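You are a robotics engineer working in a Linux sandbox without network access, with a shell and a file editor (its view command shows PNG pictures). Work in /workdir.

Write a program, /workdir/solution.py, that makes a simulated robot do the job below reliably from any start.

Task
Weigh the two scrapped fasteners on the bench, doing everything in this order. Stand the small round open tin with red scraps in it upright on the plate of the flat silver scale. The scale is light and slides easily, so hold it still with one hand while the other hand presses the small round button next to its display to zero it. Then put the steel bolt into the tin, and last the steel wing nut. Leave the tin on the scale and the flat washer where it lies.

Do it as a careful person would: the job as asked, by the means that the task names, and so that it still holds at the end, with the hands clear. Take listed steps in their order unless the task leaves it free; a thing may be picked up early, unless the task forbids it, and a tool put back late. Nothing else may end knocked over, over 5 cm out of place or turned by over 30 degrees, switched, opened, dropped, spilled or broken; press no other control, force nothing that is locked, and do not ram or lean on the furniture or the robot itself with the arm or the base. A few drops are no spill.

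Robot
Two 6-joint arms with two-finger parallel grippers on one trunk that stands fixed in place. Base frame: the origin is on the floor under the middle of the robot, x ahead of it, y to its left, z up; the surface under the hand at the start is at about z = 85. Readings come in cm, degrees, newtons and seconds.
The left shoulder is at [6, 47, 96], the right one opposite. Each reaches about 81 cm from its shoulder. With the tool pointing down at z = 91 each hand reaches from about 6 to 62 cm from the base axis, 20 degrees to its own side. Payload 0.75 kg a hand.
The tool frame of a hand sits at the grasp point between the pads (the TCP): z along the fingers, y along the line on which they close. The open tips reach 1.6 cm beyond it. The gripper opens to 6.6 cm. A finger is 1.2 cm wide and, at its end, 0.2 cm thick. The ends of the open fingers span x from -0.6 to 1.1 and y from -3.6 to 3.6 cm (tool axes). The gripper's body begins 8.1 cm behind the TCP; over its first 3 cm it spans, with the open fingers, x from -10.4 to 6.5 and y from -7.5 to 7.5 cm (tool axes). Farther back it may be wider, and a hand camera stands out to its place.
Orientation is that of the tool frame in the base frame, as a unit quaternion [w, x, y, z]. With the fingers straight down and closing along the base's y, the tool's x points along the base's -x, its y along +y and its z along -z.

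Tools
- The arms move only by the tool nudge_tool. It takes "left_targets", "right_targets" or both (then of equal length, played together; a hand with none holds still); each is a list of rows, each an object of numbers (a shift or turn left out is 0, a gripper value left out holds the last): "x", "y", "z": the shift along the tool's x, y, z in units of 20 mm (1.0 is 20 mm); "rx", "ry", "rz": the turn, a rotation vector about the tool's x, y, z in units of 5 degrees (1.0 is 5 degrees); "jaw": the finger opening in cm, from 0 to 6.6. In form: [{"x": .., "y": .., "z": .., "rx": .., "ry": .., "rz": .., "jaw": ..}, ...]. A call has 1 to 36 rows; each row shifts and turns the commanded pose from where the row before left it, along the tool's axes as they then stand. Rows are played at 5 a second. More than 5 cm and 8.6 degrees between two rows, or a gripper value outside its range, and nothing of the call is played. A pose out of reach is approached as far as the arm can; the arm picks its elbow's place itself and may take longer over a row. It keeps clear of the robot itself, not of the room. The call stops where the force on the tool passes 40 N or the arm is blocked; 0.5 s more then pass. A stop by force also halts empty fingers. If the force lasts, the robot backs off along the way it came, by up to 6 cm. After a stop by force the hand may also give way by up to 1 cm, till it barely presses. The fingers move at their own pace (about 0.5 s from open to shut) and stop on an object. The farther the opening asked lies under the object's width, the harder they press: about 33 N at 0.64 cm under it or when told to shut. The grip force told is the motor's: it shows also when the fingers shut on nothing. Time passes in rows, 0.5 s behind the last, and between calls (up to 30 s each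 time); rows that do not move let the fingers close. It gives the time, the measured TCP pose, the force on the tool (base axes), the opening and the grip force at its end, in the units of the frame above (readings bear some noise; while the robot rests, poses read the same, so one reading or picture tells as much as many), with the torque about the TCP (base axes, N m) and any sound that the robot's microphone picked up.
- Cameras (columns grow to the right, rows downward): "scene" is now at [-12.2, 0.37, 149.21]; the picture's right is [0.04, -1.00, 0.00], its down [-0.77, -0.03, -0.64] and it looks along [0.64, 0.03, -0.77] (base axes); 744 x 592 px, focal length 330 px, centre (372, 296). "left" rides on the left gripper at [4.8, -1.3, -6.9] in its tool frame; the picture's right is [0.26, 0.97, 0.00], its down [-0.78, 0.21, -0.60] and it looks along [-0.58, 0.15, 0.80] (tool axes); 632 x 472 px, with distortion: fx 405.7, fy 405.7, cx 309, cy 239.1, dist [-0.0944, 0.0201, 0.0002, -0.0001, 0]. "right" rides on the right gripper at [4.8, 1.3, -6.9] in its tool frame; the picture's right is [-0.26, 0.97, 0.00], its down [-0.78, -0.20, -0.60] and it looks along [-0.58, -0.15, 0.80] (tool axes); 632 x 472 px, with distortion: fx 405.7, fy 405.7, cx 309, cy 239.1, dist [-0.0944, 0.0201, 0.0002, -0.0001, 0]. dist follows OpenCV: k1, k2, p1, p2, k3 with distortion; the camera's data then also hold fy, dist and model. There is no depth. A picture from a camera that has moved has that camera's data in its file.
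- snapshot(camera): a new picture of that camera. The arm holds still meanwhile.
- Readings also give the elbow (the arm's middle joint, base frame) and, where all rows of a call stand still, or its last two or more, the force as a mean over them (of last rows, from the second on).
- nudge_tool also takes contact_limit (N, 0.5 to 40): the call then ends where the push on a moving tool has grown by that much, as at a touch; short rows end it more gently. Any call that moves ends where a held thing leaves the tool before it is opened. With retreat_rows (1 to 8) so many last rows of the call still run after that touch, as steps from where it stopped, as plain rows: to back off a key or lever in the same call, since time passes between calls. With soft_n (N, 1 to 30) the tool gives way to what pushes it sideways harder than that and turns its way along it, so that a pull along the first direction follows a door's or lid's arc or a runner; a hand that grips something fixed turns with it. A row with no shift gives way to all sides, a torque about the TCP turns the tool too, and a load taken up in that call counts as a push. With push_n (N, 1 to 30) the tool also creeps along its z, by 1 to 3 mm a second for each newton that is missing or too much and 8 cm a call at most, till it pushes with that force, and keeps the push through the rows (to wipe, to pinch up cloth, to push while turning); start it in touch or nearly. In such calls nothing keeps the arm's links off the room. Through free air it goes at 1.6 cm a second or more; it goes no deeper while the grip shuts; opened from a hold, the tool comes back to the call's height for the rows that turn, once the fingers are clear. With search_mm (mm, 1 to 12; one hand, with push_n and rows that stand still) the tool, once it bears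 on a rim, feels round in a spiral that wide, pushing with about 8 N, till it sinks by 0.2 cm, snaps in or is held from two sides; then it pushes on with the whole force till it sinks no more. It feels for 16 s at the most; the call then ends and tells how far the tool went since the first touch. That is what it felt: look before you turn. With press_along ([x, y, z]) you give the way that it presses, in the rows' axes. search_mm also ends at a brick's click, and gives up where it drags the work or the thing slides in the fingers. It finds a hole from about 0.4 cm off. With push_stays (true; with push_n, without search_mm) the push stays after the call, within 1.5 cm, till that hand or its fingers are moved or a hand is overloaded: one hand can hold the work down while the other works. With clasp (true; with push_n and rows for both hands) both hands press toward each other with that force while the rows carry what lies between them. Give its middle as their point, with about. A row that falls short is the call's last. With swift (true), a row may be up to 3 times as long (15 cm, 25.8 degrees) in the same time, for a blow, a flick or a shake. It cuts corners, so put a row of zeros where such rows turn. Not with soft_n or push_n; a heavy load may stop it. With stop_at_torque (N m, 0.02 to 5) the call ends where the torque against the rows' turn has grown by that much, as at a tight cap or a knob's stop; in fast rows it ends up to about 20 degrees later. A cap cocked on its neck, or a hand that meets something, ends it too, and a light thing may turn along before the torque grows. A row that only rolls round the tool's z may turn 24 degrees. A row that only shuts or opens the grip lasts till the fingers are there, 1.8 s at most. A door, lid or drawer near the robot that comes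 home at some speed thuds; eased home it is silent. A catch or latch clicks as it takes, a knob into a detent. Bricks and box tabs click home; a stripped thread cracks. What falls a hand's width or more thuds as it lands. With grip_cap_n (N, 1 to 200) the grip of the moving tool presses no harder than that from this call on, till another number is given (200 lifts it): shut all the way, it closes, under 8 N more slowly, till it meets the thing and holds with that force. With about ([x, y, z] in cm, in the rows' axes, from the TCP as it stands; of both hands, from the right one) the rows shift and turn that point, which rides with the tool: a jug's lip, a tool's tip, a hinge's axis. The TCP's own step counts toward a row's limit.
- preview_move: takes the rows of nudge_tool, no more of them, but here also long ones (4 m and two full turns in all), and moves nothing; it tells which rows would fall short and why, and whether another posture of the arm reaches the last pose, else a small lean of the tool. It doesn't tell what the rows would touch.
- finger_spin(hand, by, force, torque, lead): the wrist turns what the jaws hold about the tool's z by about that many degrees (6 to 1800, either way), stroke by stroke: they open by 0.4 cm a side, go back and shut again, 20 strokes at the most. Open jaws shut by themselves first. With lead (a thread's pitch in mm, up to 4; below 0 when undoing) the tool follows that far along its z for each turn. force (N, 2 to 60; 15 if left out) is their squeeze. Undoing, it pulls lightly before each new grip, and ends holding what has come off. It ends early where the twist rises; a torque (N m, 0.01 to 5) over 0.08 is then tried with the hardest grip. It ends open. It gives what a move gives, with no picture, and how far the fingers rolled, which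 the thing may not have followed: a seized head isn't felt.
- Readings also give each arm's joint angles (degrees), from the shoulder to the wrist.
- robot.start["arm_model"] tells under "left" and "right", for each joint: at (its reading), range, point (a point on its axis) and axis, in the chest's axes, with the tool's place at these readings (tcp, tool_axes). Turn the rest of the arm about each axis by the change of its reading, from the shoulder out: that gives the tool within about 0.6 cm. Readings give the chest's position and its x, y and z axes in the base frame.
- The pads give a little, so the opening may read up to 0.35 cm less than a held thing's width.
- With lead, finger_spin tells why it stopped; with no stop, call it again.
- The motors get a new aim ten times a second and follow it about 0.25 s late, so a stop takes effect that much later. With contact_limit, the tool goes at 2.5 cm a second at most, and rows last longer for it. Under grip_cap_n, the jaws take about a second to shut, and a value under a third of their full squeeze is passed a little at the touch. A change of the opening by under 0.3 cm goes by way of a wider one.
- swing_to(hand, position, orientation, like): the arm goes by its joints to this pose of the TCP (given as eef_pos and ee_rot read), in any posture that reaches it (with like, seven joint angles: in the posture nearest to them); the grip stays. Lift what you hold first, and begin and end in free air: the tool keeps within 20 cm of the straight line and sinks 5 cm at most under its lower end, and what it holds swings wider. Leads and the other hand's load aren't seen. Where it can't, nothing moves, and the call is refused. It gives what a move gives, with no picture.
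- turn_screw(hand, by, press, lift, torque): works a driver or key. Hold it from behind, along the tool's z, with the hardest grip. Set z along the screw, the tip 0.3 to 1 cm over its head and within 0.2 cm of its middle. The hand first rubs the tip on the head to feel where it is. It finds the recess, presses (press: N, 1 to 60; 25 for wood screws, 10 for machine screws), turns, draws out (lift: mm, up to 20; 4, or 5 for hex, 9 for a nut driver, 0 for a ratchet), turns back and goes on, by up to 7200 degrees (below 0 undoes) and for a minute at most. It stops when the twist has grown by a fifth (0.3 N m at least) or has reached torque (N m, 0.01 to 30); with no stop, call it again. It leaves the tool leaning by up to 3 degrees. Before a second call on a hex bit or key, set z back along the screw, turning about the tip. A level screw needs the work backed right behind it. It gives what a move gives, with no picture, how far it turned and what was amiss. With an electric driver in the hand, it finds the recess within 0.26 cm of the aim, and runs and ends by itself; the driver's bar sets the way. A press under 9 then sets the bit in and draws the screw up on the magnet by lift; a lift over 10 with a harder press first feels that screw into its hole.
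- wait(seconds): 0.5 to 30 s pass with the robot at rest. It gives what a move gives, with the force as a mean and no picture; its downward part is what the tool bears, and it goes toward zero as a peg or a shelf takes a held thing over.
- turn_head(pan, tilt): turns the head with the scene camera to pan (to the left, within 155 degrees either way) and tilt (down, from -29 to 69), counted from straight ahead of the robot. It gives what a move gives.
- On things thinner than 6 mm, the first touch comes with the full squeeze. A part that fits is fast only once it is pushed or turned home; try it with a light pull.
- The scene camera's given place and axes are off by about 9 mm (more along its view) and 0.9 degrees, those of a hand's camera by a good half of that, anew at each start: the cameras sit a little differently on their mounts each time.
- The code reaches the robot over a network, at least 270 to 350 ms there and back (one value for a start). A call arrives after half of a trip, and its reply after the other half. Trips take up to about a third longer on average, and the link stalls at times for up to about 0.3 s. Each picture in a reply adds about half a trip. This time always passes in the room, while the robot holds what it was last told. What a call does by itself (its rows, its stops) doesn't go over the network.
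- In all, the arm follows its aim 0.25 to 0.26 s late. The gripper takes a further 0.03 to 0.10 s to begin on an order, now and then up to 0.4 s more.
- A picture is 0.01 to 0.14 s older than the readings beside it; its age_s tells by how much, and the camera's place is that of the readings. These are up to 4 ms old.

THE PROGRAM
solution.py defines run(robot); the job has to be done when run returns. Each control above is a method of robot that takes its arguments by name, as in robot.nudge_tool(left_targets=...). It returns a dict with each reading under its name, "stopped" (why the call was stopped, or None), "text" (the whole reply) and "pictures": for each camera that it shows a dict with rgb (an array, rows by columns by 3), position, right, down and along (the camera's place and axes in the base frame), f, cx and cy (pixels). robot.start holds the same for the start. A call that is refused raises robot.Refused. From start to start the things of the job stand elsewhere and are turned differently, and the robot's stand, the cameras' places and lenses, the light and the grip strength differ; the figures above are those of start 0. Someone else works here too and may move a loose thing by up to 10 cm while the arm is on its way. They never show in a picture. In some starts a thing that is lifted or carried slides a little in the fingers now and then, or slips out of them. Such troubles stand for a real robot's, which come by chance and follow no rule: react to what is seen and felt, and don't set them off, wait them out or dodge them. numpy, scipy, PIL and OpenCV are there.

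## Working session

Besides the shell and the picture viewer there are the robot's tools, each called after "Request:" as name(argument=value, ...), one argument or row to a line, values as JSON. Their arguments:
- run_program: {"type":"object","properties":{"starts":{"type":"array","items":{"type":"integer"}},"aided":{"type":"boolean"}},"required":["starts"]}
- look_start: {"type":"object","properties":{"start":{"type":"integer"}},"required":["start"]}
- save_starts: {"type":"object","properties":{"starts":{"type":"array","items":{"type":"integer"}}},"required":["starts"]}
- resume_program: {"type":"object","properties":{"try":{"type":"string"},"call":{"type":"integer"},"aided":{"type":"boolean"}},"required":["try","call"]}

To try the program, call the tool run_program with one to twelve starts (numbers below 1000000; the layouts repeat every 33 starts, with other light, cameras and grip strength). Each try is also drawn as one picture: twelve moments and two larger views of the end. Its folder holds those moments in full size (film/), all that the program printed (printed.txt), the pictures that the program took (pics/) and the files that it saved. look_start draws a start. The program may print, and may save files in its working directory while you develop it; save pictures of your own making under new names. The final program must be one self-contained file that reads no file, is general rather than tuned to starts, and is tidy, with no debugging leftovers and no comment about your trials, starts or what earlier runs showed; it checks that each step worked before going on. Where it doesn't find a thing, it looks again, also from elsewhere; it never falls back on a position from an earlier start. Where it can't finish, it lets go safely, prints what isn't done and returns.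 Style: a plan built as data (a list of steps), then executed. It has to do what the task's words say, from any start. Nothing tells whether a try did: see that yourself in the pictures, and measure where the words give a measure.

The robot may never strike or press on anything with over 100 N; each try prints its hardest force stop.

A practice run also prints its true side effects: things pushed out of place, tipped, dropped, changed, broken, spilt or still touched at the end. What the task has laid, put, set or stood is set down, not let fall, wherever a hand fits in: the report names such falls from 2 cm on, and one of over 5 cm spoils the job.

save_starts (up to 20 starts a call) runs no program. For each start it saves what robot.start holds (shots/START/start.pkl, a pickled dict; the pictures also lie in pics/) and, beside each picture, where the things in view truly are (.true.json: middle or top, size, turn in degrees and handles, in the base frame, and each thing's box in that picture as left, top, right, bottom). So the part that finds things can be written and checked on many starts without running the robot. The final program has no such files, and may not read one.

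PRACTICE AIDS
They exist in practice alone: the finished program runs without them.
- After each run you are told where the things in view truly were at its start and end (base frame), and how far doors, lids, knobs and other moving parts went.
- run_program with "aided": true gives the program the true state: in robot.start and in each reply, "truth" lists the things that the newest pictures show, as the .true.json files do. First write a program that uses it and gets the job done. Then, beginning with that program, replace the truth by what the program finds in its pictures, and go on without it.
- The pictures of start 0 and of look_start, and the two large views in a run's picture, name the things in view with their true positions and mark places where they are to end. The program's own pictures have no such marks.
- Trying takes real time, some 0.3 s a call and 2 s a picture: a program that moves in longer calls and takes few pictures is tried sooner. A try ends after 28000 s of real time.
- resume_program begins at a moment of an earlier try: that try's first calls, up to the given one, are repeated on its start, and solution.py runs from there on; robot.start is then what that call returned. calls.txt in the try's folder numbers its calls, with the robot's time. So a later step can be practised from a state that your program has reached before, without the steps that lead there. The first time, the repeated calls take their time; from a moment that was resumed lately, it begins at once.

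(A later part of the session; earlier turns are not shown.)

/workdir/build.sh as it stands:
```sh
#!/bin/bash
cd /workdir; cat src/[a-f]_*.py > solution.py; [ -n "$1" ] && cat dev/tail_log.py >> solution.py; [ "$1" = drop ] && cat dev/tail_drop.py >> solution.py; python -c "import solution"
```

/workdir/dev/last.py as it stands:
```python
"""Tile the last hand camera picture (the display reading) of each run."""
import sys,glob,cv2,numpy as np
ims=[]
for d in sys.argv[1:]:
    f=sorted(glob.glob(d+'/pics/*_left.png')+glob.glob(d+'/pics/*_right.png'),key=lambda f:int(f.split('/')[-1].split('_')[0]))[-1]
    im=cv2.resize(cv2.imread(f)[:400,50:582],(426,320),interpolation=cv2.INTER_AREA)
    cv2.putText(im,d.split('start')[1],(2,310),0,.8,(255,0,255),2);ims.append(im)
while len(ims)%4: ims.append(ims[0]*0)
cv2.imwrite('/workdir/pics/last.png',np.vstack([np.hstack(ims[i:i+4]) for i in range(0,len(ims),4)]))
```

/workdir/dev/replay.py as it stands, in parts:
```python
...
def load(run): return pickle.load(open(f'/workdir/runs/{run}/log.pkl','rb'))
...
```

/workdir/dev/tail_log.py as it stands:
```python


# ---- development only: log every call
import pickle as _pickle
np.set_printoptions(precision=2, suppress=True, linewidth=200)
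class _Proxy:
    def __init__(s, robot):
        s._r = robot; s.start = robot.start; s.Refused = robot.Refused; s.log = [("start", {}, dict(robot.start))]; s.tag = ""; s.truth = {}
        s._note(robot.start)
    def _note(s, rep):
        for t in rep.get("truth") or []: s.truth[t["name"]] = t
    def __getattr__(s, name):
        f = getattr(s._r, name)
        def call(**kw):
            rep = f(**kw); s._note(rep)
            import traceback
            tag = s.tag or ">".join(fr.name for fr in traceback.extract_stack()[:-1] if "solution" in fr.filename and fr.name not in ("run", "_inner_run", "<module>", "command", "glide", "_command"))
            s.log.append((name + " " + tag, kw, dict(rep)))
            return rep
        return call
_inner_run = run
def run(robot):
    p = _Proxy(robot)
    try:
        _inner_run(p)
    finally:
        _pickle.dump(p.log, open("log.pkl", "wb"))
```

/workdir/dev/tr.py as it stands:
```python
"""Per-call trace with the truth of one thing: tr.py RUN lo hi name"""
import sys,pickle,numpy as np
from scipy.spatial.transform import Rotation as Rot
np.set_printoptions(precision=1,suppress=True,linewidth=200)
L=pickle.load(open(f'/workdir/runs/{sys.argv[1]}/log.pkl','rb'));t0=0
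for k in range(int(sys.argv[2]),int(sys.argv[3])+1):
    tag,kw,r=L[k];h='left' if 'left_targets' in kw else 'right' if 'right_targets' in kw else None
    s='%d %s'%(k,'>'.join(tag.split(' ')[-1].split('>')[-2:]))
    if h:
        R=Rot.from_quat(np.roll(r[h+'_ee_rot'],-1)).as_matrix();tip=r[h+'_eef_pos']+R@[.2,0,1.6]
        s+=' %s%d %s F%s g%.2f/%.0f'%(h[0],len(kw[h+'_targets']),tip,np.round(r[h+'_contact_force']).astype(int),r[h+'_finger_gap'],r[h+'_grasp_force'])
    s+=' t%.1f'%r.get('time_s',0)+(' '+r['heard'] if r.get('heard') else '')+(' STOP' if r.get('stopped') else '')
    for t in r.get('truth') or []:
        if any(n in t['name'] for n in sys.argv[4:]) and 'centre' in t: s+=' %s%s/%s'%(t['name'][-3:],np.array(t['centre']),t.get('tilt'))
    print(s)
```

Request:
run_program(
  starts=[200,233,241,207],
  aided=true,
)

```text
start 200: the program ran to its end; ended at 387 s after 224 calls; force stops 0; side effects: none; picture: runs/047_start200/film.png
truly, at the start (base frame, cm): scrap tin middle [27.7, 28.8, 88.5], turned -35.0 degrees; check scale pan top [39.1, -2.5, 86.8], turned -82.0 degrees; check scale middle [37.3, -2.8, 85.9], turned -82.0 degrees; check scale tare button middle [29.6, -9.5, 86.9], slid to -0.0 (shut 0.0, open 0.2); bolt middle [35.0, -30.4, 85.9], turned 96.0 degrees; wing nut middle [33.7, -22.2, 86.0], turned 53.0 degrees; washer middle [27.0, 12.4, 85.1], turned -90.0 degrees; used post cap middle [27.7, 28.8, 86.0], turned -35.0 degrees; used post cap middle [29.3, 30.1, 86.0], turned -35.0 degrees; right bench drawer middle [37.9, 10.0, 71.9], slid to 0.0 (shut 0.0, open 38.0)
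truly, at the end (base frame, cm): scrap tin middle [38.1, -2.1, 90.3], turned -51.0 degrees; check scale middle [37.3, -2.8, 85.9], turned -82.0 degrees; check scale tare button middle [29.6, -9.5, 86.9], slid to -0.0 (shut 0.0, open 0.2); bolt middle [38.1, -3.0, 88.9], turned 57.0 degrees; dark tray middle [61.5, 53.0, 87.5], turned -89.0 degrees
truly, parts that move: check scale tare button slides from 0 (shut) to 2 (open) mm: -0 at the start, -0 to 2 on the way, -0 at the end; right bench drawer slides from 0 (shut) to 380 (open) mm: 0 at the start, 0 to 0 on the way, 0 at the end; direction dial turns from -40 (shut) to 40 (open) degrees: 40 at the start, 40 to 40 on the way, 40 at the end; lane dial turns from -135 (shut) to 135 (open) degrees: -135 at the start, -135 to -135 on the way, -135 at the end
bolt laid at [ 21.7 -34.7]
wing nut laid at [ 23.5 -48.7]
Done: stand the tin on the scale
Done: hold the scale and zero it
Done: put the bolt into the tin
Done: put the wing nut into the tin
Done: leave the tin on the scale with the hands clear

start 233: the program ran to its end; ended at 390 s after 224 calls; force stops 1, the hardest at 40 N; side effects: none; picture: runs/047_start233/film.png
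truly, at the start (base frame, cm): scrap tin middle [27.7, 28.8, 88.5], turned -35.0 degrees; check scale pan top [39.1, -2.5, 86.8], turned -82.0 degrees; check scale middle [37.3, -2.8, 85.9], turned -82.0 degrees; check scale tare button middle [29.6, -9.5, 86.9], slid to -0.0 (shut 0.0, open 0.2); bolt middle [35.0, -30.4, 85.9], turned 96.0 degrees; wing nut middle [33.7, -22.2, 86.0], turned 53.0 degrees; washer middle [27.0, 12.4, 85.1], turned -90.0 degrees; used post cap middle [27.7, 28.8, 86.0], turned -35.0 degrees; used post cap middle [29.3, 30.1, 86.0], turned -35.0 degrees; right bench drawer middle [37.9, 10.0, 71.9], slid to 0.0 (shut 0.0, open 38.0)
truly, at the end (base frame, cm): scrap tin middle [38.5, -2.0, 90.3], turned -62.0 degrees; check scale middle [37.3, -2.8, 85.9], turned -82.0 degrees; check scale tare button middle [29.6, -9.5, 86.9], slid to -0.0 (shut 0.0, open 0.2); bolt middle [37.8, -2.4, 89.0], turned 55.0 degrees; dark tray middle [61.5, 53.0, 87.5], turned -89.0 degrees
truly, parts that move: check scale tare button slides from 0 (shut) to 2 (open) mm: -0 at the start, -0 to 2 on the way, -0 at the end; right bench drawer slides from 0 (shut) to 380 (open) mm: 0 at the start, 0 to 0 on the way, 0 at the end; direction dial turns from -40 (shut) to 40 (open) degrees: 40 at the start, 40 to 40 on the way, 40 at the end; lane dial turns from -135 (shut) to 135 (open) degrees: -135 at the start, -135 to -135 on the way, -135 at the end
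bolt laid at [ 22.9 -35. ]
wing nut laid at [ 23.1 -47.7]
Done: stand the tin on the scale
Done: hold the scale and zero it
Done: put the bolt into the tin
Done: put the wing nut into the tin
Done: leave the tin on the scale with the hands clear

start 241: the program crashed; ended at 80 s after 47 calls; force stops 0; side effects: none; picture: runs/047_start241/film.png
truly, at the start (base frame, cm): scrap tin middle [29.4, 21.3, 88.5], turned -39.0 degrees; check scale pan top [36.7, -5.1, 86.8], turned -75.0 degrees; check scale middle [35.0, -5.6, 85.9], turned -75.0 degrees; check scale tare button middle [28.1, -13.2, 86.9], slid to -0.0 (shut 0.0, open 0.2); bolt middle [33.1, -35.1, 85.9], turned -168.0 degrees; wing nut middle [48.5, -20.0, 86.0], turned -138.0 degrees; washer middle [27.0, 12.1, 85.1], turned -90.0 degrees; used post cap middle [27.7, 20.1, 86.0], turned -39.0 degrees; used post cap middle [29.4, 21.3, 86.0], turned -39.0 degrees; used post cap middle [31.1, 22.5, 86.0], turned -39.0 degrees; right bench drawer middle [37.9, 5.0, 71.9], slid to 0.0 (shut 0.0, open 38.0)
truly, at the end (base frame, cm): scrap tin middle [29.4, 21.3, 88.5], turned -39.0 degrees; check scale pan top [36.7, -5.1, 86.8], turned -75.0 degrees; check scale middle [35.0, -5.6, 85.9], turned -75.0 degrees; check scale tare button middle [28.1, -13.2, 86.9], slid to -0.0 (shut 0.0, open 0.2); bolt middle [22.2, -33.3, 85.9], turned -85.0 degrees; wing nut middle [46.2, -28.1, 86.0], turned -140.0 degrees; lane dial middle [79.4, -25.0, 93.7], turned to -135.0 degrees (shut -135.0, open 135.0); right bench drawer middle [37.9, 5.0, 71.9], slid to 0.0 (shut 0.0, open 38.0); used post cap middle [31.1, 22.5, 86.0], turned -39.0 degrees; used post cap middle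 [29.4, 21.3, 86.0], turned -39.0 degrees; used post cap middle [27.7, 20.1, 86.0], turned -39.0 degrees; washer middle [27.0, 12.1, 85.1], turned -90.0 degrees; START key middle [80.0, -43.5, 93.1], slid to -0.0 (shut 0.0, open 0.5); clamp dial middle [90.0, -23.5, 93.7], turned to -40.0 degrees (shut -40.0, open 40.0); power switch of the date coder middle [85.8, 1.2, 91.7], turned to 8.0 degrees (shut 8.0, open -8.0); STOP key middle [80.0, -50.0, 93.1], slid to -0.0 (shut 0.0, open 0.5)
truly, parts that move: check scale tare button slides from 0 (shut) to 2 (open) mm: -0 at the start, -0 to -0 on the way, -0 at the end; right bench drawer slides from 0 (shut) to 380 (open) mm: 0 at the start, 0 to 0 on the way, 0 at the end; lane dial turns from -135 (shut) to 135 (open) degrees: -135 at the start, -135 to -135 on the way, -135 at the end; direction dial turns from -40 (shut) to 40 (open) degrees: 40 at the start, 40 to 40 on the way, 40 at the end; START key slides from 0 (shut) to 5 (open) mm: -0 at the start, -0 to -0 on the way, -0 at the end; STOP key slides from 0 (shut) to 5 (open) mm: -0 at the start, -0 to -0 on the way, -0 at the end; clamp dial turns from -40 (shut) to 40 (open) degrees: -40 at the start, -40 to -40 on the way, -40 at the end; power switch of the date coder turns from 8 (shut) to -8 (open) degrees: 8 at the start, 8 to 8 on the way, 8 at the end
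bolt laid at [ 22.1 -34.2]
Traceback (most recent call last):
  File "solution.py", line 1311, in run
    _inner_run(p)
    ~~~~~~~~~~^^^
  File "solution.py", line 1327, in _edge
    job.pick_up(arm, part, place + arm.scene_offset)
    ~~~~~~~~~~~^^^^^^^^^^^^^^^^^^^^^^^^^^^^^^^^^^^^^
  File "solution.py", line 1202, in pick_up
    raise StepFailed(f"the {part.name} isn't where it was seen")
<run_path>.StepFailed: the wing nut isn't where it was seen

start 207: the program ran to its end; ended at 411 s after 239 calls; force stops 1, the hardest at 47 N; side effects: none; picture: runs/047_start207/film.png
truly, at the start (base frame, cm): scrap tin middle [33.8, 24.3, 88.5], turned 143.0 degrees; check scale pan top [40.6, -3.9, 86.8], turned -95.0 degrees; check scale middle [38.8, -3.7, 85.9], turned -95.0 degrees; check scale tare button middle [29.8, -8.4, 86.9], slid to -0.0 (shut 0.0, open 0.2); bolt middle [42.6, -37.5, 85.9], turned 44.0 degrees; wing nut middle [47.7, -22.3, 86.0], turned -144.0 degrees; washer middle [27.0, 11.0, 85.1], turned -90.0 degrees; used post cap middle [32.1, 23.1, 86.0], turned 143.0 degrees; used post cap middle [33.8, 24.3, 86.0], turned 143.0 degrees; used post cap middle [35.5, 25.5, 86.0], turned 143.0 degrees; right bench drawer middle [37.9, 5.0, 71.9], slid to 0.0 (shut 0.0, open 38.0)
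truly, at the end (base frame, cm): scrap tin middle [39.8, -3.0, 90.3], turned 101.0 degrees; check scale middle [38.8, -3.7, 85.9], turned -95.0 degrees; check scale tare button middle [29.8, -8.5, 86.9], slid to -0.0 (shut 0.0, open 0.2); dark tray middle [61.5, 48.0, 87.5], turned -88.0 degrees
truly, parts that move: check scale tare button slides from 0 (shut) to 2 (open) mm: -0 at the start, -0 to 2 on the way, -0 at the end; right bench drawer slides from 0 (shut) to 380 (open) mm: 0 at the start, 0 to 0 on the way, 0 at the end; direction dial turns from -40 (shut) to 40 (open) degrees: 40 at the start, 40 to 40 on the way, 40 at the end; START key slides from 0 (shut) to 5 (open) mm: -0 at the start, -0 to -0 on the way, -0 at the end; lane dial turns from -135 (shut) to 135 (open) degrees: -135 at the start, -135 to -135 on the way, -135 at the end; STOP key slides from 0 (shut) to 5 (open) mm: -0 at the start, -0 to -0 on the way, -0 at the end; clamp dial turns from -40 (shut) to 40 (open) degrees: -40 at the start, -40 to -40 on the way, -40 at the end; main switch of the conveyor turns from -40 (shut) to 40 (open) degrees: -40 at the start, -40 to -40 on the way, -40 at the end
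bolt laid at [ 23.8 -52. ]
wing nut laid at [ 22.4 -33.5]
Done: stand the tin on the scale
Done: hold the scale and zero it
Done: put the bolt into the tin
Done: put the wing nut into the tin
Done: leave the tin on the scale with the hands clear
```

```bash
cd /workdir && ./build.sh; python - <<'E'
import pickle,subprocess
for run in ('047_start207','047_start233'):
    L=pickle.load(open(f'runs/{run}/log.pkl','rb'))
    for k,(t,kw,r) in enumerate(L):
        if r.get('stopped'):
            print(run,t,r['stopped'])
            print(subprocess.run(f'python dev/tr.py {run} {k-3} {k+2} bolt "wing nut"',shell=True,capture_output=True,text=True).stdout)
E
python dev/last.py runs/047_start{200,233,207} runs/046_start{230,208,213}
```

```text
047_start207 nudge_tool _edge>set_down>let_go>set_jaw stopped in row 1 (right hand): the force on the tool passed its limit at 47 N (the readings are from after the stop); the commanded pose is now the measured one
30 land>touch_down r6 [ 24.5 -50.8  85.3] F[1 1 7] g0.83/30 t56.0 olt[ 24.2 -50.8  86.1]/2 nut[ 47.7 -22.3  86. ]/0
31 land>touch_down r6 [ 24.5 -50.8  85.1] F[0 1 9] g0.83/30 t58.0 olt[ 24.2 -50.8  85.9]/2 nut[ 47.7 -22.3  86. ]/0
32 land>touch_down r6 [ 24.5 -50.9  85. ] F[-2 -2 14] g0.83/30 t60.0 olt[ 24.2 -50.8  85.9]/3 nut[ 47.7 -22.3  86. ]/0
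33 let_go>set_jaw r1 [ 24.1 -50.8  85.1] F[0 1 0] g2.53/0 t61.1 STOP olt[ 24.2 -50.8  85.9]/0 nut[ 47.7 -22.3  86. ]/0
34 let_go>set_jaw r1 [ 24.  -50.8  85.1] F[ 3 -1  7] g3.40/0 t62.4 olt[ 24.2 -50.8  85.9]/0 nut[ 47.7 -22.3  86. ]/0
35 set_down>move r3 [ 23.6 -50.8  88.3] F[  2   0 -11] g3.43/0 t63.8 olt[ 24.2 -50.8  85.9]/0 nut[ 47.7 -22.3  86. ]/0

047_start233 nudge_tool _edge>put_in_tin>pick_up>grip>set_jaw stopped in row 1 (right hand): the force on the tool passed its limit at 40 N (the readings are from after the stop); the commanded pose is now the measured one
158 land>touch_down r6 [ 22.8 -34.2  85.2] F[ 0 -1  7] g3.80/0 t280.5 olt[ 22.9 -34.2  85.9]/0 nut[ 23.5 -47.4  86. ]/0
159 land>touch_down r6 [ 22.7 -34.2  85. ] F[-1  0 13] g3.84/1 t282.5 olt[ 22.9 -34.2  85.9]/0 nut[ 23.5 -47.4  86. ]/0
160 land>touch_down r6 [ 22.7 -34.2  85. ] F[-2 -3 17] g3.84/2 t284.6 olt[ 22.9 -34.2  85.9]/0 nut[ 23.5 -47.4  86. ]/0
161 grip>set_jaw r1 [ 22.7 -34.5  85. ] F[1 4 1] g1.37/0 t285.7 STOP olt[ 22.8 -34.6  85.9]/0 nut[ 23.5 -47.4  86. ]/0
162 grip>set_jaw r1 [ 22.7 -34.5  85. ] F[ 0 -2  1] g0.84/33 t286.9 olt[ 22.8 -34.7  85.9]/0 nut[ 23.5 -47.4  86. ]/0
163 pick_up>move r2 [ 22.2 -34.8  87.3] F[  0   1 -12] g0.84/33 t288.1 olt[ 22.4 -35.   88.2]/3 nut[ 23.5 -47.4  86. ]/0
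```

View /workdir/pics/last.png

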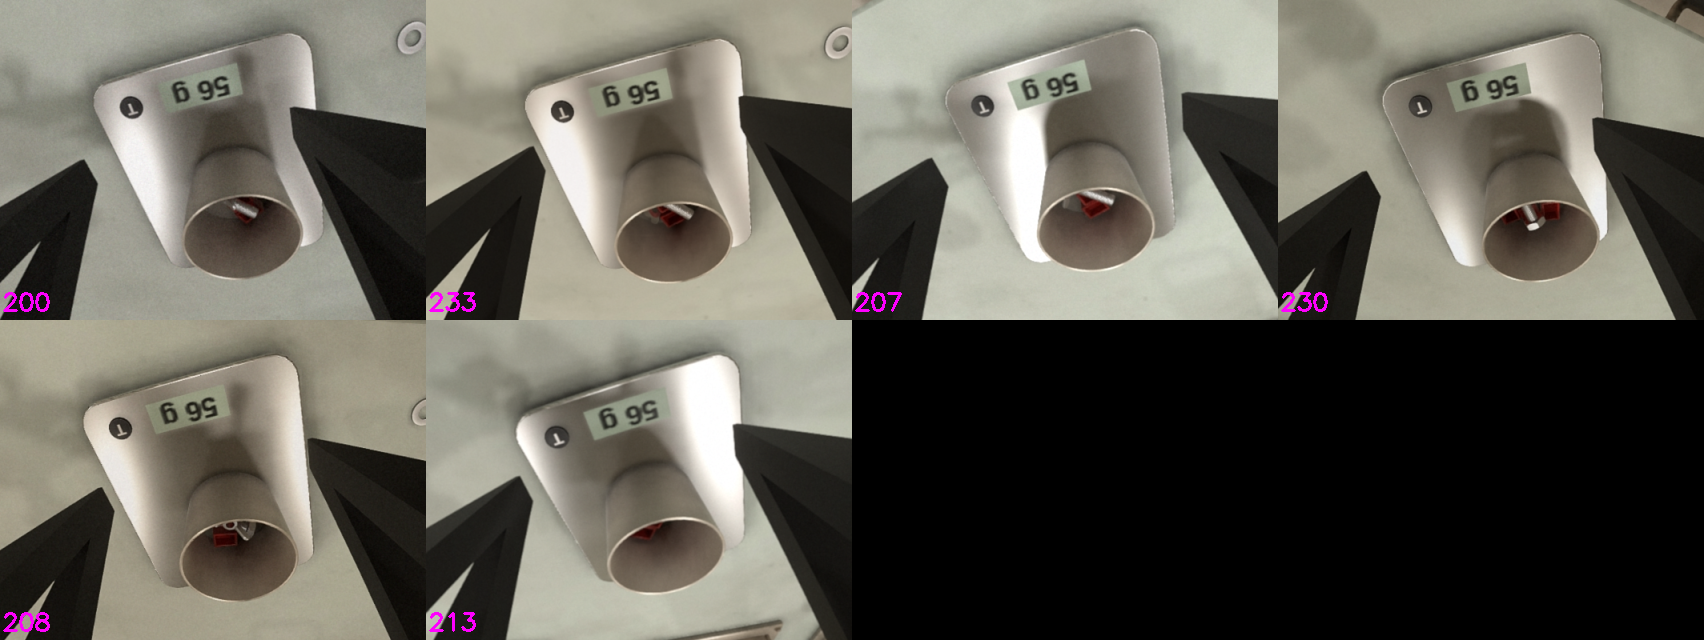

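```bash
cd /workdir && ./build.sh && grep -c "development\|pickle" solution.py; md5sum solution.py; cp solution.py dev/solution_v048.py
```

```text
0
9e22962699d099c33064de476423277a  solution.py
```

Request:
run_program(
  starts=[1033,1034,1035,1036,1037,1038,1039,1040,1041,1042,1043,1055],
)

```text
start 1033: the program ran to its end; ended at 265 s after 151 calls; force stops 0; side effects: none; picture: runs/048_start1033/film.png
truly, at the start (base frame, cm): scrap tin middle [29.4, 21.3, 88.5], turned -39.0 degrees; check scale pan top [36.7, -5.1, 86.8], turned -75.0 degrees; check scale middle [35.0, -5.6, 85.9], turned -75.0 degrees; check scale tare button middle [28.1, -13.2, 86.9], slid to -0.0 (shut 0.0, open 0.2); bolt middle [33.1, -35.1, 85.9], turned -168.0 degrees; wing nut middle [48.5, -20.0, 86.0], turned -138.0 degrees; washer middle [27.0, 12.1, 85.1], turned -90.0 degrees; used post cap middle [27.7, 20.1, 86.0], turned -39.0 degrees; used post cap middle [29.4, 21.3, 86.0], turned -39.0 degrees; used post cap middle [31.1, 22.5, 86.0], turned -39.0 degrees; right bench drawer middle [37.9, 5.0, 71.9], slid to 0.0 (shut 0.0, open 38.0)
truly, at the end (base frame, cm): scrap tin middle [36.1, -4.3, 90.3], turned -75.0 degrees; check scale middle [35.0, -5.6, 85.9], turned -75.0 degrees; check scale tare button middle [28.2, -13.2, 86.9], slid to -0.0 (shut 0.0, open 0.2); bolt middle [37.2, -4.6, 88.0], turned -95.0 degrees; wing nut middle [34.9, -4.1, 88.5], turned -103.0 degrees; dark tray middle [61.5, 48.0, 87.5], turned -88.0 degrees
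truly, parts that move: check scale tare button slides from 0 (shut) to 2 (open) mm: -0 at the start, -0 to 2 on the way, -0 at the end; right bench drawer slides from 0 (shut) to 380 (open) mm: 0 at the start, 0 to 0 on the way, 0 at the end; lane dial turns from -135 (shut) to 135 (open) degrees: -135 at the start, -135 to -135 on the way, -135 at the end; direction dial turns from -40 (shut) to 40 (open) degrees: 40 at the start, 40 to 40 on the way, 40 at the end; START key slides from 0 (shut) to 5 (open) mm: -0 at the start, -0 to -0 on the way, -0 at the end; STOP key slides from 0 (shut) to 5 (open) mm: -0 at the start, -0 to -0 on the way, -0 at the end; clamp dial turns from -40 (shut) to 40 (open) degrees: -40 at the start, -40 to -40 on the way, -40 at the end; power switch of the date coder turns from 8 (shut) to -8 (open) degrees: 8 at the start, 8 to 8 on the way, 8 at the end
Done: stand the tin on the scale
Done: hold the scale and zero it
Done: put the bolt into the tin
Done: put the wing nut into the tin
Done: leave the tin on the scale with the hands clear

start 1034: the program ran to its end; ended at 347 s after 189 calls; force stops 0; side effects: none; picture: runs/048_start1034/film.png
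truly, at the start (base frame, cm): scrap tin middle [33.4, 56.5, 88.5], turned 75.0 degrees; check scale pan top [36.1, 17.5, 86.8], turned -96.0 degrees; check scale middle [34.3, 17.7, 85.9], turned -96.0 degrees; check scale tare button middle [25.1, 13.2, 86.9], slid to -0.0 (shut 0.0, open 0.2); bolt middle [44.0, -9.4, 85.9], turned -32.0 degrees; used post cap middle [35.2, 55.4, 86.0], turned 75.0 degrees; used post cap middle [33.4, 56.5, 86.0], turned 75.0 degrees; used post cap middle [31.6, 57.6, 86.0], turned 75.0 degrees; washer middle [27.0, 37.0, 85.1], turned -90.0 degrees; dark tray middle [61.5, 53.0, 87.5], turned -88.0 degrees
truly, at the end (base frame, cm): scrap tin middle [35.1, 15.8, 90.3], turned 67.0 degrees; check scale middle [34.3, 17.7, 85.9], turned -96.0 degrees; check scale tare button middle [25.2, 13.2, 86.9], slid to -0.0 (shut 0.0, open 0.2); bolt middle [34.3, 16.1, 89.2], turned -42.0 degrees; wing nut middle [35.8, 17.1, 88.3], turned 17.0 degrees; washer middle [27.0, 37.0, 85.1], turned -90.0 degrees; used post cap middle [34.9, 15.6, 87.8], turned 67.0 degrees; used post cap middle [37.5, 14.7, 88.1], turned 62.0 degrees; dark tray middle [61.5, 53.0, 87.5], turned -88.0 degrees
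truly, parts that move: check scale tare button slides from 0 (shut) to 2 (open) mm: -0 at the start, -0 to 2 on the way, -0 at the end; right bench drawer slides from 0 (shut) to 380 (open) mm: 0 at the start, 0 to 0 on the way, 0 at the end; lane dial turns from -135 (shut) to 135 (open) degrees: -135 at the start, -135 to -135 on the way, -135 at the end; direction dial turns from -40 (shut) to 40 (open) degrees: 40 at the start, 40 to 40 on the way, 40 at the end; power switch of the date coder turns from 8 (shut) to -8 (open) degrees: 8 at the start, 8 to 8 on the way, 8 at the end; clamp dial turns from -40 (shut) to 40 (open) degrees: -40 at the start, -40 to -40 on the way, -40 at the end; lever of the date coder turns from 90 (shut) to 0 (open) degrees: 90 at the start, 90 to 90 on the way, 90 at the end
Done: stand the tin on the scale
Done: hold the scale and zero it
Trying to put the bolt into the tin: the bolt isn't where it was seen
Done: put the bolt into the tin
Done: put the wing nut into the tin
Done: leave the tin on the scale with the hands clear

start 1035: the program ran to its end; ended at 295 s after 159 calls; force stops 0; side effects: none; picture: runs/048_start1035/film.png
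truly, at the start (base frame, cm): scrap tin middle [36.7, 41.6, 88.5], turned -8.0 degrees; check scale pan top [55.2, 12.7, 86.8], turned -88.0 degrees; check scale middle [53.4, 12.6, 85.9], turned -88.0 degrees; check scale tare button middle [45.0, 6.8, 86.9], slid to -0.0 (shut 0.0, open 0.2); bolt middle [26.1, -9.1, 85.9], turned -73.0 degrees; wing nut middle [36.9, 7.3, 86.0], turned 143.0 degrees; used post cap middle [35.8, 39.7, 86.0], turned -8.0 degrees; washer middle [27.0, 35.3, 85.1], turned -90.0 degrees; used post cap middle [36.7, 41.6, 86.0], turned -8.0 degrees; used post cap middle [37.6, 43.5, 86.0], turned -8.0 degrees; dark tray middle [61.5, 48.0, 87.5], turned -88.0 degrees
truly, at the end (base frame, cm): scrap tin middle [54.3, 11.1, 90.3], turned -26.0 degrees; check scale middle [53.4, 12.6, 85.9], turned -88.0 degrees; check scale tare button middle [45.0, 6.7, 86.9], slid to -0.0 (shut 0.0, open 0.2); bolt middle [53.5, 11.4, 88.7], turned -45.0 degrees; wing nut middle [55.6, 11.4, 88.9], turned 135.0 degrees; washer middle [27.0, 35.3, 85.1], turned -90.0 degrees; dark tray middle [61.5, 48.0, 87.5], turned -88.0 degrees
truly, parts that move: check scale tare button slides from 0 (shut) to 2 (open) mm: -0 at the start, -0 to 2 on the way, -0 at the end; right bench drawer slides from 0 (shut) to 380 (open) mm: 0 at the start, 0 to 0 on the way, 0 at the end; power switch of the date coder turns from 8 (shut) to -8 (open) degrees: 8 at the start, 8 to 8 on the way, 8 at the end; lane dial turns from -135 (shut) to 135 (open) degrees: -135 at the start, -135 to -135 on the way, -135 at the end; lever of the date coder turns from 90 (shut) to 0 (open) degrees: 90 at the start, 90 to 90 on the way, 90 at the end; TEST key slides from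 0 (shut) to 5 (open) mm: -0 at the start, -0 to -0 on the way, -0 at the end
Done: stand the tin on the scale
Done: hold the scale and zero it
Done: put the bolt into the tin
Done: put the wing nut into the tin
Done: leave the tin on the scale with the hands clear

start 1036: the program ran to its end; ended at 297 s after 164 calls; force stops 0; side effects: none; picture: runs/048_start1036/film.png
truly, at the start (base frame, cm): scrap tin middle [28.4, 37.1, 88.5], turned 174.0 degrees; check scale pan top [38.6, 2.3, 86.8], turned -80.0 degrees; check scale middle [36.8, 2.0, 85.9], turned -80.0 degrees; check scale tare button middle [29.3, -4.9, 86.9], slid to -0.0 (shut 0.0, open 0.2); bolt middle [22.9, -16.9, 85.9], turned -30.0 degrees; wing nut middle [50.8, -21.9, 86.0], turned 14.0 degrees; washer middle [27.0, 20.7, 85.1], turned -90.0 degrees; used post cap middle [27.6, 35.2, 86.0], turned 174.0 degrees; used post cap middle [28.4, 37.1, 86.0], turned 174.0 degrees; used post cap middle [29.2, 39.0, 86.0], turned 174.0 degrees; right bench drawer middle [37.9, 10.0, 71.9], slid to 0.0 (shut 0.0, open 38.0)
truly, at the end (base frame, cm): scrap tin middle [38.4, 1.2, 90.3], turned 170.0 degrees; check scale middle [36.8, 2.0, 85.9], turned -80.0 degrees; check scale tare button middle [29.3, -4.9, 86.9], slid to -0.0 (shut 0.0, open 0.2); bolt middle [38.3, 1.1, 88.8], turned -114.0 degrees; wing nut middle [38.4, 1.2, 90.3], turned 57.0 degrees; washer middle [27.0, 20.7, 85.1], turned -90.0 degrees; dark tray middle [61.5, 53.0, 87.5], turned -88.0 degrees
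truly, parts that move: check scale tare button slides from 0 (shut) to 2 (open) mm: -0 at the start, -0 to 2 on the way, -0 at the end; right bench drawer slides from 0 (shut) to 380 (open) mm: 0 at the start, 0 to 0 on the way, 0 at the end; lane dial turns from -135 (shut) to 135 (open) degrees: -135 at the start, -135 to -135 on the way, -135 at the end; direction dial turns from -40 (shut) to 40 (open) degrees: 40 at the start, 40 to 40 on the way, 40 at the end; START key slides from 0 (shut) to 5 (open) mm: -0 at the start, -0 to -0 on the way, -0 at the end; STOP key slides from 0 (shut) to 5 (open) mm: -0 at the start, -0 to -0 on the way, -0 at the end; main switch of the conveyor turns from -40 (shut) to 40 (open) degrees: -40 at the start, -40 to -40 on the way, -40 at the end; clamp dial turns from -40 (shut) to 40 (open) degrees: -40 at the start, -40 to -40 on the way, -40 at the end
Done: stand the tin on the scale
Done: hold the scale and zero it
Done: put the bolt into the tin
Trying to put the wing nut into the tin: the wing nut isn't where it was seen
Done: put the wing nut into the tin
Done: leave the tin on the scale with the hands clear

start 1037: the program ran to its end; ended at 306 s after 171 calls; force stops 1, the hardest at 40 N; side effects: none; picture: runs/048_start1037/film.png
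truly, at the start (base frame, cm): scrap tin middle [37.3, 19.5, 88.5], turned 86.0 degrees; check scale pan top [44.8, 4.7, 86.8], turned -90.0 degrees; check scale middle [43.0, 4.7, 85.9], turned -90.0 degrees; check scale tare button middle [34.4, -0.8, 86.9], slid to -0.0 (shut 0.0, open 0.2); bolt middle [22.7, -6.5, 85.9], turned -167.0 degrees; wing nut middle [45.3, -12.4, 86.0], turned 14.0 degrees; used post cap middle [35.3, 20.2, 86.0], turned 86.0 degrees; used post cap middle [37.3, 19.5, 86.0], turned 86.0 degrees; washer middle [27.0, 23.7, 85.1], turned -90.0 degrees; used post cap middle [39.3, 18.8, 86.0], turned 86.0 degrees; right bench drawer middle [37.9, 5.0, 71.9], slid to 0.0 (shut 0.0, open 38.0)
truly, at the end (base frame, cm): scrap tin middle [43.9, 2.4, 90.3], turned 67.0 degrees; check scale middle [43.0, 4.7, 85.9], turned -90.0 degrees; check scale tare button middle [34.4, -0.8, 86.9], slid to -0.0 (shut 0.0, open 0.2); bolt middle [43.7, 2.5, 88.9], turned 139.0 degrees; washer middle [27.0, 23.7, 85.1], turned -90.0 degrees; dark tray middle [61.5, 48.0, 87.5], turned -89.0 degrees
truly, parts that move: check scale tare button slides from 0 (shut) to 2 (open) mm: -0 at the start, -0 to 2 on the way, -0 at the end; right bench drawer slides from 0 (shut) to 380 (open) mm: 0 at the start, 0 to 0 on the way, 0 at the end; lane dial turns from -135 (shut) to 135 (open) degrees: -135 at the start, -135 to -135 on the way, -135 at the end; direction dial turns from -40 (shut) to 40 (open) degrees: 40 at the start, 40 to 40 on the way, 40 at the end
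Done: stand the tin on the scale
Done: hold the scale and zero it
Done: put the bolt into the tin
Done: put the wing nut into the tin
Done: leave the tin on the scale with the hands clear

start 1038: the program ran to its end; ended at 291 s after 158 calls; force stops 0; side effects: none; picture: runs/048_start1038/film.png
truly, at the start (base frame, cm): scrap tin middle [44.2, 22.2, 88.5], turned 97.0 degrees; check scale pan top [53.2, -0.7, 86.8], turned -78.0 degrees; check scale middle [51.4, -1.1, 85.9], turned -78.0 degrees; check scale tare button middle [44.2, -8.3, 86.9], slid to -0.0 (shut 0.0, open 0.2); bolt middle [35.2, -31.5, 85.9], turned -177.0 degrees; wing nut middle [62.9, -15.6, 86.0], turned 123.0 degrees; washer middle [35.9, 20.0, 85.1], turned -90.0 degrees; used post cap middle [44.2, 22.2, 86.0], turned 97.0 degrees; used post cap middle [46.3, 21.9, 86.0], turned 97.0 degrees; right bench drawer middle [42.9, 5.0, 71.9], slid to 0.0 (shut 0.0, open 38.0)
truly, at the end (base frame, cm): scrap tin middle [50.9, -1.1, 90.3], turned 94.0 degrees; check scale middle [51.4, -1.1, 85.9], turned -78.0 degrees; check scale tare button middle [44.2, -8.3, 86.9], slid to -0.0 (shut 0.0, open 0.2); wing nut middle [52.7, -2.3, 88.6], turned -138.0 degrees; washer middle [35.9, 20.0, 85.1], turned -90.0 degrees
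truly, parts that move: check scale tare button slides from 0 (shut) to 2 (open) mm: -0 at the start, -0 to 2 on the way, -0 at the end; right bench drawer slides from 0 (shut) to 380 (open) mm: 0 at the start, 0 to 0 on the way, 0 at the end; lane dial turns from -135 (shut) to 135 (open) degrees: -135 at the start, -135 to -135 on the way, -135 at the end; power switch of the date coder turns from 8 (shut) to -8 (open) degrees: 8 at the start, 8 to 8 on the way, 8 at the end; direction dial turns from -40 (shut) to 40 (open) degrees: 40 at the start, 40 to 40 on the way, 40 at the end; START key slides from 0 (shut) to 5 (open) mm: -0 at the start, -0 to -0 on the way, -0 at the end; clamp dial turns from -40 (shut) to 40 (open) degrees: -40 at the start, -40 to -40 on the way, -40 at the end; STOP key slides from 0 (shut) to 5 (open) mm: -0 at the start, -0 to -0 on the way, -0 at the end
Done: stand the tin on the scale
Done: hold the scale and zero it
Done: put the bolt into the tin
Done: put the wing nut into the tin
Done: leave the tin on the scale with the hands clear

start 1039: the program ran to its end; ended at 381 s after 206 calls; force stops 0; side effects: none; picture: runs/048_start1039/film.png
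truly, at the start (base frame, cm): scrap tin middle [35.8, 54.6, 88.5], turned -45.0 degrees; check scale pan top [51.8, 7.1, 86.8], turned -96.0 degrees; check scale middle [50.0, 7.3, 85.9], turned -96.0 degrees; check scale tare button middle [40.9, 2.7, 86.9], slid to -0.0 (shut 0.0, open 0.2); bolt middle [25.0, 3.1, 85.9], turned -117.0 degrees; wing nut middle [40.0, -9.6, 86.0], turned 119.0 degrees; washer middle [27.0, 35.5, 85.1], turned -90.0 degrees; used post cap middle [34.0, 53.6, 86.0], turned -45.0 degrees; used post cap middle [35.8, 54.6, 86.0], turned -45.0 degrees; used post cap middle [37.6, 55.6, 86.0], turned -45.0 degrees; dark tray middle [61.5, 53.0, 87.5], turned -88.0 degrees
truly, at the end (base frame, cm): scrap tin middle [50.9, 6.0, 90.3], turned -87.0 degrees; check scale middle [50.0, 7.3, 85.9], turned -96.0 degrees; check scale tare button middle [40.9, 2.6, 86.9], slid to -0.0 (shut 0.0, open 0.2); bolt middle [51.3, 6.9, 88.6], turned -51.0 degrees; wing nut middle [50.7, 4.8, 89.0], turned 148.0 degrees; washer middle [27.0, 35.5, 85.1], turned -90.0 degrees; dark tray middle [61.5, 53.0, 87.5], turned -88.0 degrees
truly, parts that move: check scale tare button slides from 0 (shut) to 2 (open) mm: -0 at the start, -0 to 2 on the way, -0 at the end; right bench drawer slides from 0 (shut) to 380 (open) mm: 0 at the start, 0 to 0 on the way, 0 at the end; power switch of the date coder turns from 8 (shut) to -8 (open) degrees: 8 at the start, 8 to 8 on the way, 8 at the end; lane dial turns from -135 (shut) to 135 (open) degrees: -135 at the start, -135 to -135 on the way, -135 at the end
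Done: stand the tin on the scale
Done: hold the scale and zero it
Done: put the bolt into the tin
Done: put the wing nut into the tin
Done: leave the tin on the scale with the hands clear

start 1040: the program ran to its end; ended at 495 s after 282 calls; force stops 12, the hardest at 40 N; side effects: none; picture: runs/048_start1040/film.png
truly, at the start (base frame, cm): scrap tin middle [24.3, 23.2, 88.5], turned -176.0 degrees; check scale pan top [56.1, 0.3, 86.8], turned -98.0 degrees; check scale middle [54.3, 0.6, 85.9], turned -98.0 degrees; check scale tare button middle [45.0, -3.7, 86.9], slid to -0.0 (shut 0.0, open 0.2); bolt middle [27.7, -35.0, 85.9], turned 61.0 degrees; wing nut middle [38.1, -18.0, 86.0], turned 7.0 degrees; washer middle [27.0, 11.7, 85.1], turned -90.0 degrees; used post cap middle [23.8, 21.2, 86.0], turned -176.0 degrees; used post cap middle [24.3, 23.2, 86.0], turned -176.0 degrees; used post cap middle [24.8, 25.2, 86.0], turned -176.0 degrees; right bench drawer middle [37.9, 5.0, 71.9], slid to 0.0 (shut 0.0, open 38.0)
truly, at the end (base frame, cm): scrap tin middle [54.6, 1.3, 90.3], turned -178.0 degrees; check scale middle [54.3, 0.6, 85.9], turned -98.0 degrees; check scale tare button middle [45.1, -3.7, 86.9], slid to -0.0 (shut 0.0, open 0.2); dark tray middle [61.5, 48.0, 87.5], turned -89.0 degrees
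truly, parts that move: check scale tare button slides from 0 (shut) to 2 (open) mm: -0 at the start, -0 to 2 on the way, -0 at the end; right bench drawer slides from 0 (shut) to 380 (open) mm: 0 at the start, 0 to 0 on the way, 0 at the end; power switch of the date coder turns from 8 (shut) to -8 (open) degrees: 8 at the start, 8 to 8 on the way, 8 at the end; lane dial turns from -135 (shut) to 135 (open) degrees: -135 at the start, -135 to -135 on the way, -135 at the end; direction dial turns from -40 (shut) to 40 (open) degrees: 40 at the start, 40 to 40 on the way, 40 at the end; lever of the date coder turns from 90 (shut) to 0 (open) degrees: 90 at the start, 90 to 90 on the way, 90 at the end; clamp dial turns from -40 (shut) to 40 (open) degrees: -40 at the start, -40 to -40 on the way, -40 at the end
Done: stand the tin on the scale
Done: hold the scale and zero it
Trying to put the bolt into the tin: the right arm was stopped: stopped in row 2 (right hand): the force on the tool passed its limit at 40 N (the readings are from after the stop); the commanded pose is now the measured one
Done: put the bolt into the tin
Done: put the wing nut into the tin
Done: leave the tin on the scale with the hands clear

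start 1041: the program ran to its end; ended at 266 s after 154 calls; force stops 0; side effects: none; picture: runs/048_start1041/film.png
truly, at the start (base frame, cm): scrap tin middle [31.0, 31.7, 88.5], turned -175.0 degrees; check scale pan top [34.6, -6.2, 86.8], turned -84.0 degrees; check scale middle [32.8, -6.4, 85.9], turned -84.0 degrees; check scale tare button middle [24.8, -12.7, 86.9], slid to -0.0 (shut 0.0, open 0.2); bolt middle [35.0, -29.8, 85.9], turned 99.0 degrees; wing nut middle [41.2, -32.1, 86.0], turned -31.0 degrees; washer middle [27.0, 17.0, 85.1], turned -90.0 degrees; used post cap middle [31.0, 31.7, 86.0], turned -175.0 degrees; used post cap middle [31.4, 33.7, 86.0], turned -175.0 degrees; right bench drawer middle [37.9, 10.0, 71.9], slid to 0.0 (shut 0.0, open 38.0)
truly, at the end (base frame, cm): scrap tin middle [33.8, -4.9, 90.3], turned 154.0 degrees; check scale middle [32.8, -6.4, 85.9], turned -84.0 degrees; check scale tare button middle [24.8, -12.8, 86.9], slid to -0.0 (shut 0.0, open 0.2); wing nut middle [33.5, -5.2, 90.3], turned 54.0 degrees; washer middle [27.0, 17.0, 85.1], turned -90.0 degrees; dark tray middle [61.5, 53.0, 87.5], turned -88.0 degrees
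truly, parts that move: check scale tare button slides from 0 (shut) to 2 (open) mm: -0 at the start, -0 to 1.8 on the way, -0 at the end; right bench drawer slides from 0 (shut) to 380 (open) mm: 0 at the start, 0 to 0 on the way, 0 at the end; direction dial turns from -40 (shut) to 40 (open) degrees: 40 at the start, 40 to 40 on the way, 40 at the end; START key slides from 0 (shut) to 5 (open) mm: -0 at the start, -0 to -0 on the way, -0 at the end; lane dial turns from -135 (shut) to 135 (open) degrees: -135 at the start, -135 to -135 on the way, -135 at the end; STOP key slides from 0 (shut) to 5 (open) mm: -0 at the start, -0 to -0 on the way, -0 at the end
Done: stand the tin on the scale
Done: hold the scale and zero it
Done: put the bolt into the tin
Done: put the wing nut into the tin
Done: leave the tin on the scale with the hands clear

start 1042: the program ran to its end; ended at 321 s after 182 calls; force stops 0; side effects: post cap tipped; picture: runs/048_start1042/film.png
truly, at the start (base frame, cm): scrap tin middle [25.5, 16.4, 88.5], turned -38.0 degrees; check scale pan top [51.3, -3.5, 86.8], turned -71.0 degrees; check scale middle [49.6, -4.1, 85.9], turned -71.0 degrees; check scale tare button middle [43.2, -12.1, 86.9], slid to -0.0 (shut 0.0, open 0.2); bolt middle [46.4, -35.2, 85.9], turned -158.0 degrees; wing nut middle [35.6, -29.4, 86.0], turned -177.0 degrees; washer middle [27.0, 8.3, 85.1], turned -90.0 degrees; used post cap middle [23.8, 15.2, 86.0], turned -38.0 degrees; used post cap middle [25.5, 16.4, 86.0], turned -38.0 degrees; used post cap middle [27.2, 17.6, 86.0], turned -38.0 degrees; right bench drawer middle [37.9, 5.0, 71.9], slid to 0.0 (shut 0.0, open 38.0)
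truly, at the end (base frame, cm): scrap tin middle [49.9, -2.6, 90.3], turned -10.0 degrees; check scale middle [49.6, -4.1, 85.9], turned -71.0 degrees; check scale tare button middle [43.3, -12.1, 86.9], slid to -0.0 (shut 0.0, open 0.2); dark tray middle [61.5, 48.0, 87.5], turned -88.0 degrees
truly, parts that move: check scale tare button slides from 0 (shut) to 2 (open) mm: -0 at the start, -0 to 2 on the way, -0 at the end; right bench drawer slides from 0 (shut) to 380 (open) mm: 0 at the start, 0 to 0 on the way, 0 at the end; lane dial turns from -135 (shut) to 135 (open) degrees: -135 at the start, -135 to -135 on the way, -135 at the end; power switch of the date coder turns from 8 (shut) to -8 (open) degrees: 8 at the start, 8 to 8 on the way, 8 at the end; direction dial turns from -40 (shut) to 40 (open) degrees: 40 at the start, 40 to 40 on the way, 40 at the end; START key slides from 0 (shut) to 5 (open) mm: -0 at the start, -0 to -0 on the way, -0 at the end; STOP key slides from 0 (shut) to 5 (open) mm: -0 at the start, -0 to -0 on the way, -0 at the end; main switch of the conveyor turns from -40 (shut) to 40 (open) degrees: -40 at the start, -40 to -40 on the way, -40 at the end
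Trying to stand the tin on the scale: the left arm was stopped: stopped in row 10 (left hand): the held thing left the tool; the commanded pose is now the measured one
Done: stand the tin on the scale
Done: hold the scale and zero it
Done: put the bolt into the tin
Done: put the wing nut into the tin
Done: leave the tin on the scale with the hands clear

start 1043: the program ran to its end; ended at 409 s after 223 calls; force stops 0; side effects: none; picture: runs/048_start1043/film.png
truly, at the start (base frame, cm): scrap tin middle [24.8, 53.3, 88.5], turned -32.0 degrees; check scale pan top [39.1, 15.2, 86.8], turned -102.0 degrees; check scale middle [37.3, 15.6, 85.9], turned -102.0 degrees; check scale tare button middle [27.7, 12.1, 86.9], slid to -0.0 (shut 0.0, open 0.2); bolt middle [41.3, -7.0, 85.9], turned -172.0 degrees; wing nut middle [50.8, 0.2, 86.0], turned -141.0 degrees; used post cap middle [26.4, 54.7, 86.0], turned -32.0 degrees; washer middle [27.0, 37.4, 85.1], turned -90.0 degrees; dark tray middle [61.5, 53.0, 87.5], turned -88.0 degrees
truly, at the end (base frame, cm): scrap tin middle [38.0, 13.9, 90.3], turned -39.0 degrees; check scale middle [37.3, 15.6, 85.9], turned -102.0 degrees; check scale tare button middle [27.7, 12.1, 86.9], slid to -0.0 (shut 0.0, open 0.2); bolt middle [37.6, 14.6, 88.9], turned -47.0 degrees; wing nut middle [36.2, 14.0, 89.4], turned 18.0 degrees; washer middle [27.0, 37.4, 85.1], turned -90.0 degrees; used post cap middle [39.8, 15.2, 87.8], turned -38.0 degrees; dark tray middle [61.5, 53.0, 87.5], turned -88.0 degrees
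truly, parts that move: check scale tare button slides from 0 (shut) to 2 (open) mm: -0 at the start, -0 to 2 on the way, -0 at the end; right bench drawer slides from 0 (shut) to 380 (open) mm: 0 at the start, 0 to 0 on the way, 0 at the end; lane dial turns from -135 (shut) to 135 (open) degrees: -135 at the start, -135 to -135 on the way, -135 at the end; power switch of the date coder turns from 8 (shut) to -8 (open) degrees: 8 at the start, 8 to 8 on the way, 8 at the end; direction dial turns from -40 (shut) to 40 (open) degrees: 40 at the start, 40 to 40 on the way, 40 at the end; clamp dial turns from -40 (shut) to 40 (open) degrees: -40 at the start, -40 to -40 on the way, -40 at the end
Done: stand the tin on the scale
Done: hold the scale and zero it
Done: put the bolt into the tin
Done: put the wing nut into the tin
Done: leave the tin on the scale with the hands clear

start 1055: the program ran to its end; ended at 263 s after 147 calls; force stops 0; side effects: none; picture: runs/048_start1055/film.png
truly, at the start (base frame, cm): scrap tin middle [27.3, 23.6, 88.5], turned -103.0 degrees; check scale pan top [37.6, -9.7, 86.8], turned -56.0 degrees; check scale middle [36.1, -10.7, 85.9], turned -56.0 degrees; check scale tare button middle [32.0, -20.1, 86.9], slid to -0.0 (shut 0.0, open 0.2); bolt middle [32.1, -34.3, 85.9], turned 169.0 degrees; wing nut middle [45.5, -38.0, 86.0], turned -45.0 degrees; washer middle [27.0, 7.9, 85.1], turned -90.0 degrees; used post cap middle [29.1, 22.6, 86.0], turned -103.0 degrees; used post cap middle [27.3, 23.6, 86.0], turned -103.0 degrees; used post cap middle [25.5, 24.6, 86.0], turned -103.0 degrees; right bench drawer middle [37.9, 10.0, 71.9], slid to 0.0 (shut 0.0, open 38.0)
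truly, at the end (base frame, cm): scrap tin middle [36.7, -8.8, 90.3], turned -142.0 degrees; check scale middle [36.1, -10.7, 85.9], turned -56.0 degrees; check scale tare button middle [32.0, -20.1, 86.9], slid to -0.0 (shut 0.0, open 0.2); bolt middle [36.5, -8.5, 88.8], turned -131.0 degrees; wing nut middle [38.1, -9.3, 88.3], turned -65.0 degrees; dark tray middle [61.5, 53.0, 87.5], turned -89.0 degrees
truly, parts that move: check scale tare button slides from 0 (shut) to 2 (open) mm: -0 at the start, -0 to 2 on the way, -0 at the end; right bench drawer slides from 0 (shut) to 380 (open) mm: 0 at the start, 0 to 0 on the way, 0 at the end; lane dial turns from -135 (shut) to 135 (open) degrees: -135 at the start, -135 to -135 on the way, -135 at the end; START key slides from 0 (shut) to 5 (open) mm: -0 at the start, -0 to -0 on the way, -0 at the end; STOP key slides from 0 (shut) to 5 (open) mm: -0 at the start, -0 to -0 on the way, -0 at the end; direction dial turns from -40 (shut) to 40 (open) degrees: 40 at the start, 40 to 40 on the way, 40 at the end; emergency stop slides from 0 (shut) to 8 (open) mm: 0 at the start, 0 to 0 on the way, 0 at the end; main switch of the conveyor turns from -40 (shut) to 40 (open) degrees: -40 at the start, -40 to -40 on the way, -40 at the end
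Done: stand the tin on the scale
Done: hold the scale and zero it
Done: put the bolt into the tin
Done: put the wing nut into the tin
Done: leave the tin on the scale with the hands clear
```

```bash
cd /workdir && python dev/last.py runs/048_*; ls runs/048_start1042/pics | grep png | head -14 | tr '\n' ' '; sed -n 14,40p runs/048_start1042/calls.txt | tr '\n' ';'
```

```text
000_left.png 000_right.png 000_scene.png 005_scene.png 009_left.png 011_left.png 018_left.png 036_scene.png 038_scene.png 040_scene.png 044_right.png 046_right.png 051_right.png 066_scene.png 14 26.6 s snapshot;15 28.5 s nudge_tool;16 29.7 s nudge_tool;17 30.9 s nudge_tool;18 31.9 s nudge_tool;19 35.4 s nudge_tool;20 37.0 s nudge_tool;21 38.2 s nudge_tool;22 40.2 s nudge_tool;23 42.9 s nudge_tool;24 44.1 s nudge_tool;25 48.1 s nudge_tool;26 49.7 s nudge_tool;27 51.1 s nudge_tool;28 51.4 s snapshot;29 53.7 s turn_head;30 54.0 s snapshot;31 56.5 s turn_head;32 56.8 s snapshot;33 59.3 s turn_head;34 63.2 s nudge_tool;35 63.5 s snapshot;36 66.3 s nudge_tool;37 66.6 s snapshot;38 68.7 s nudge_tool;39 70.1 s nudge_tool;40 71.3 s nudge_tool;
```

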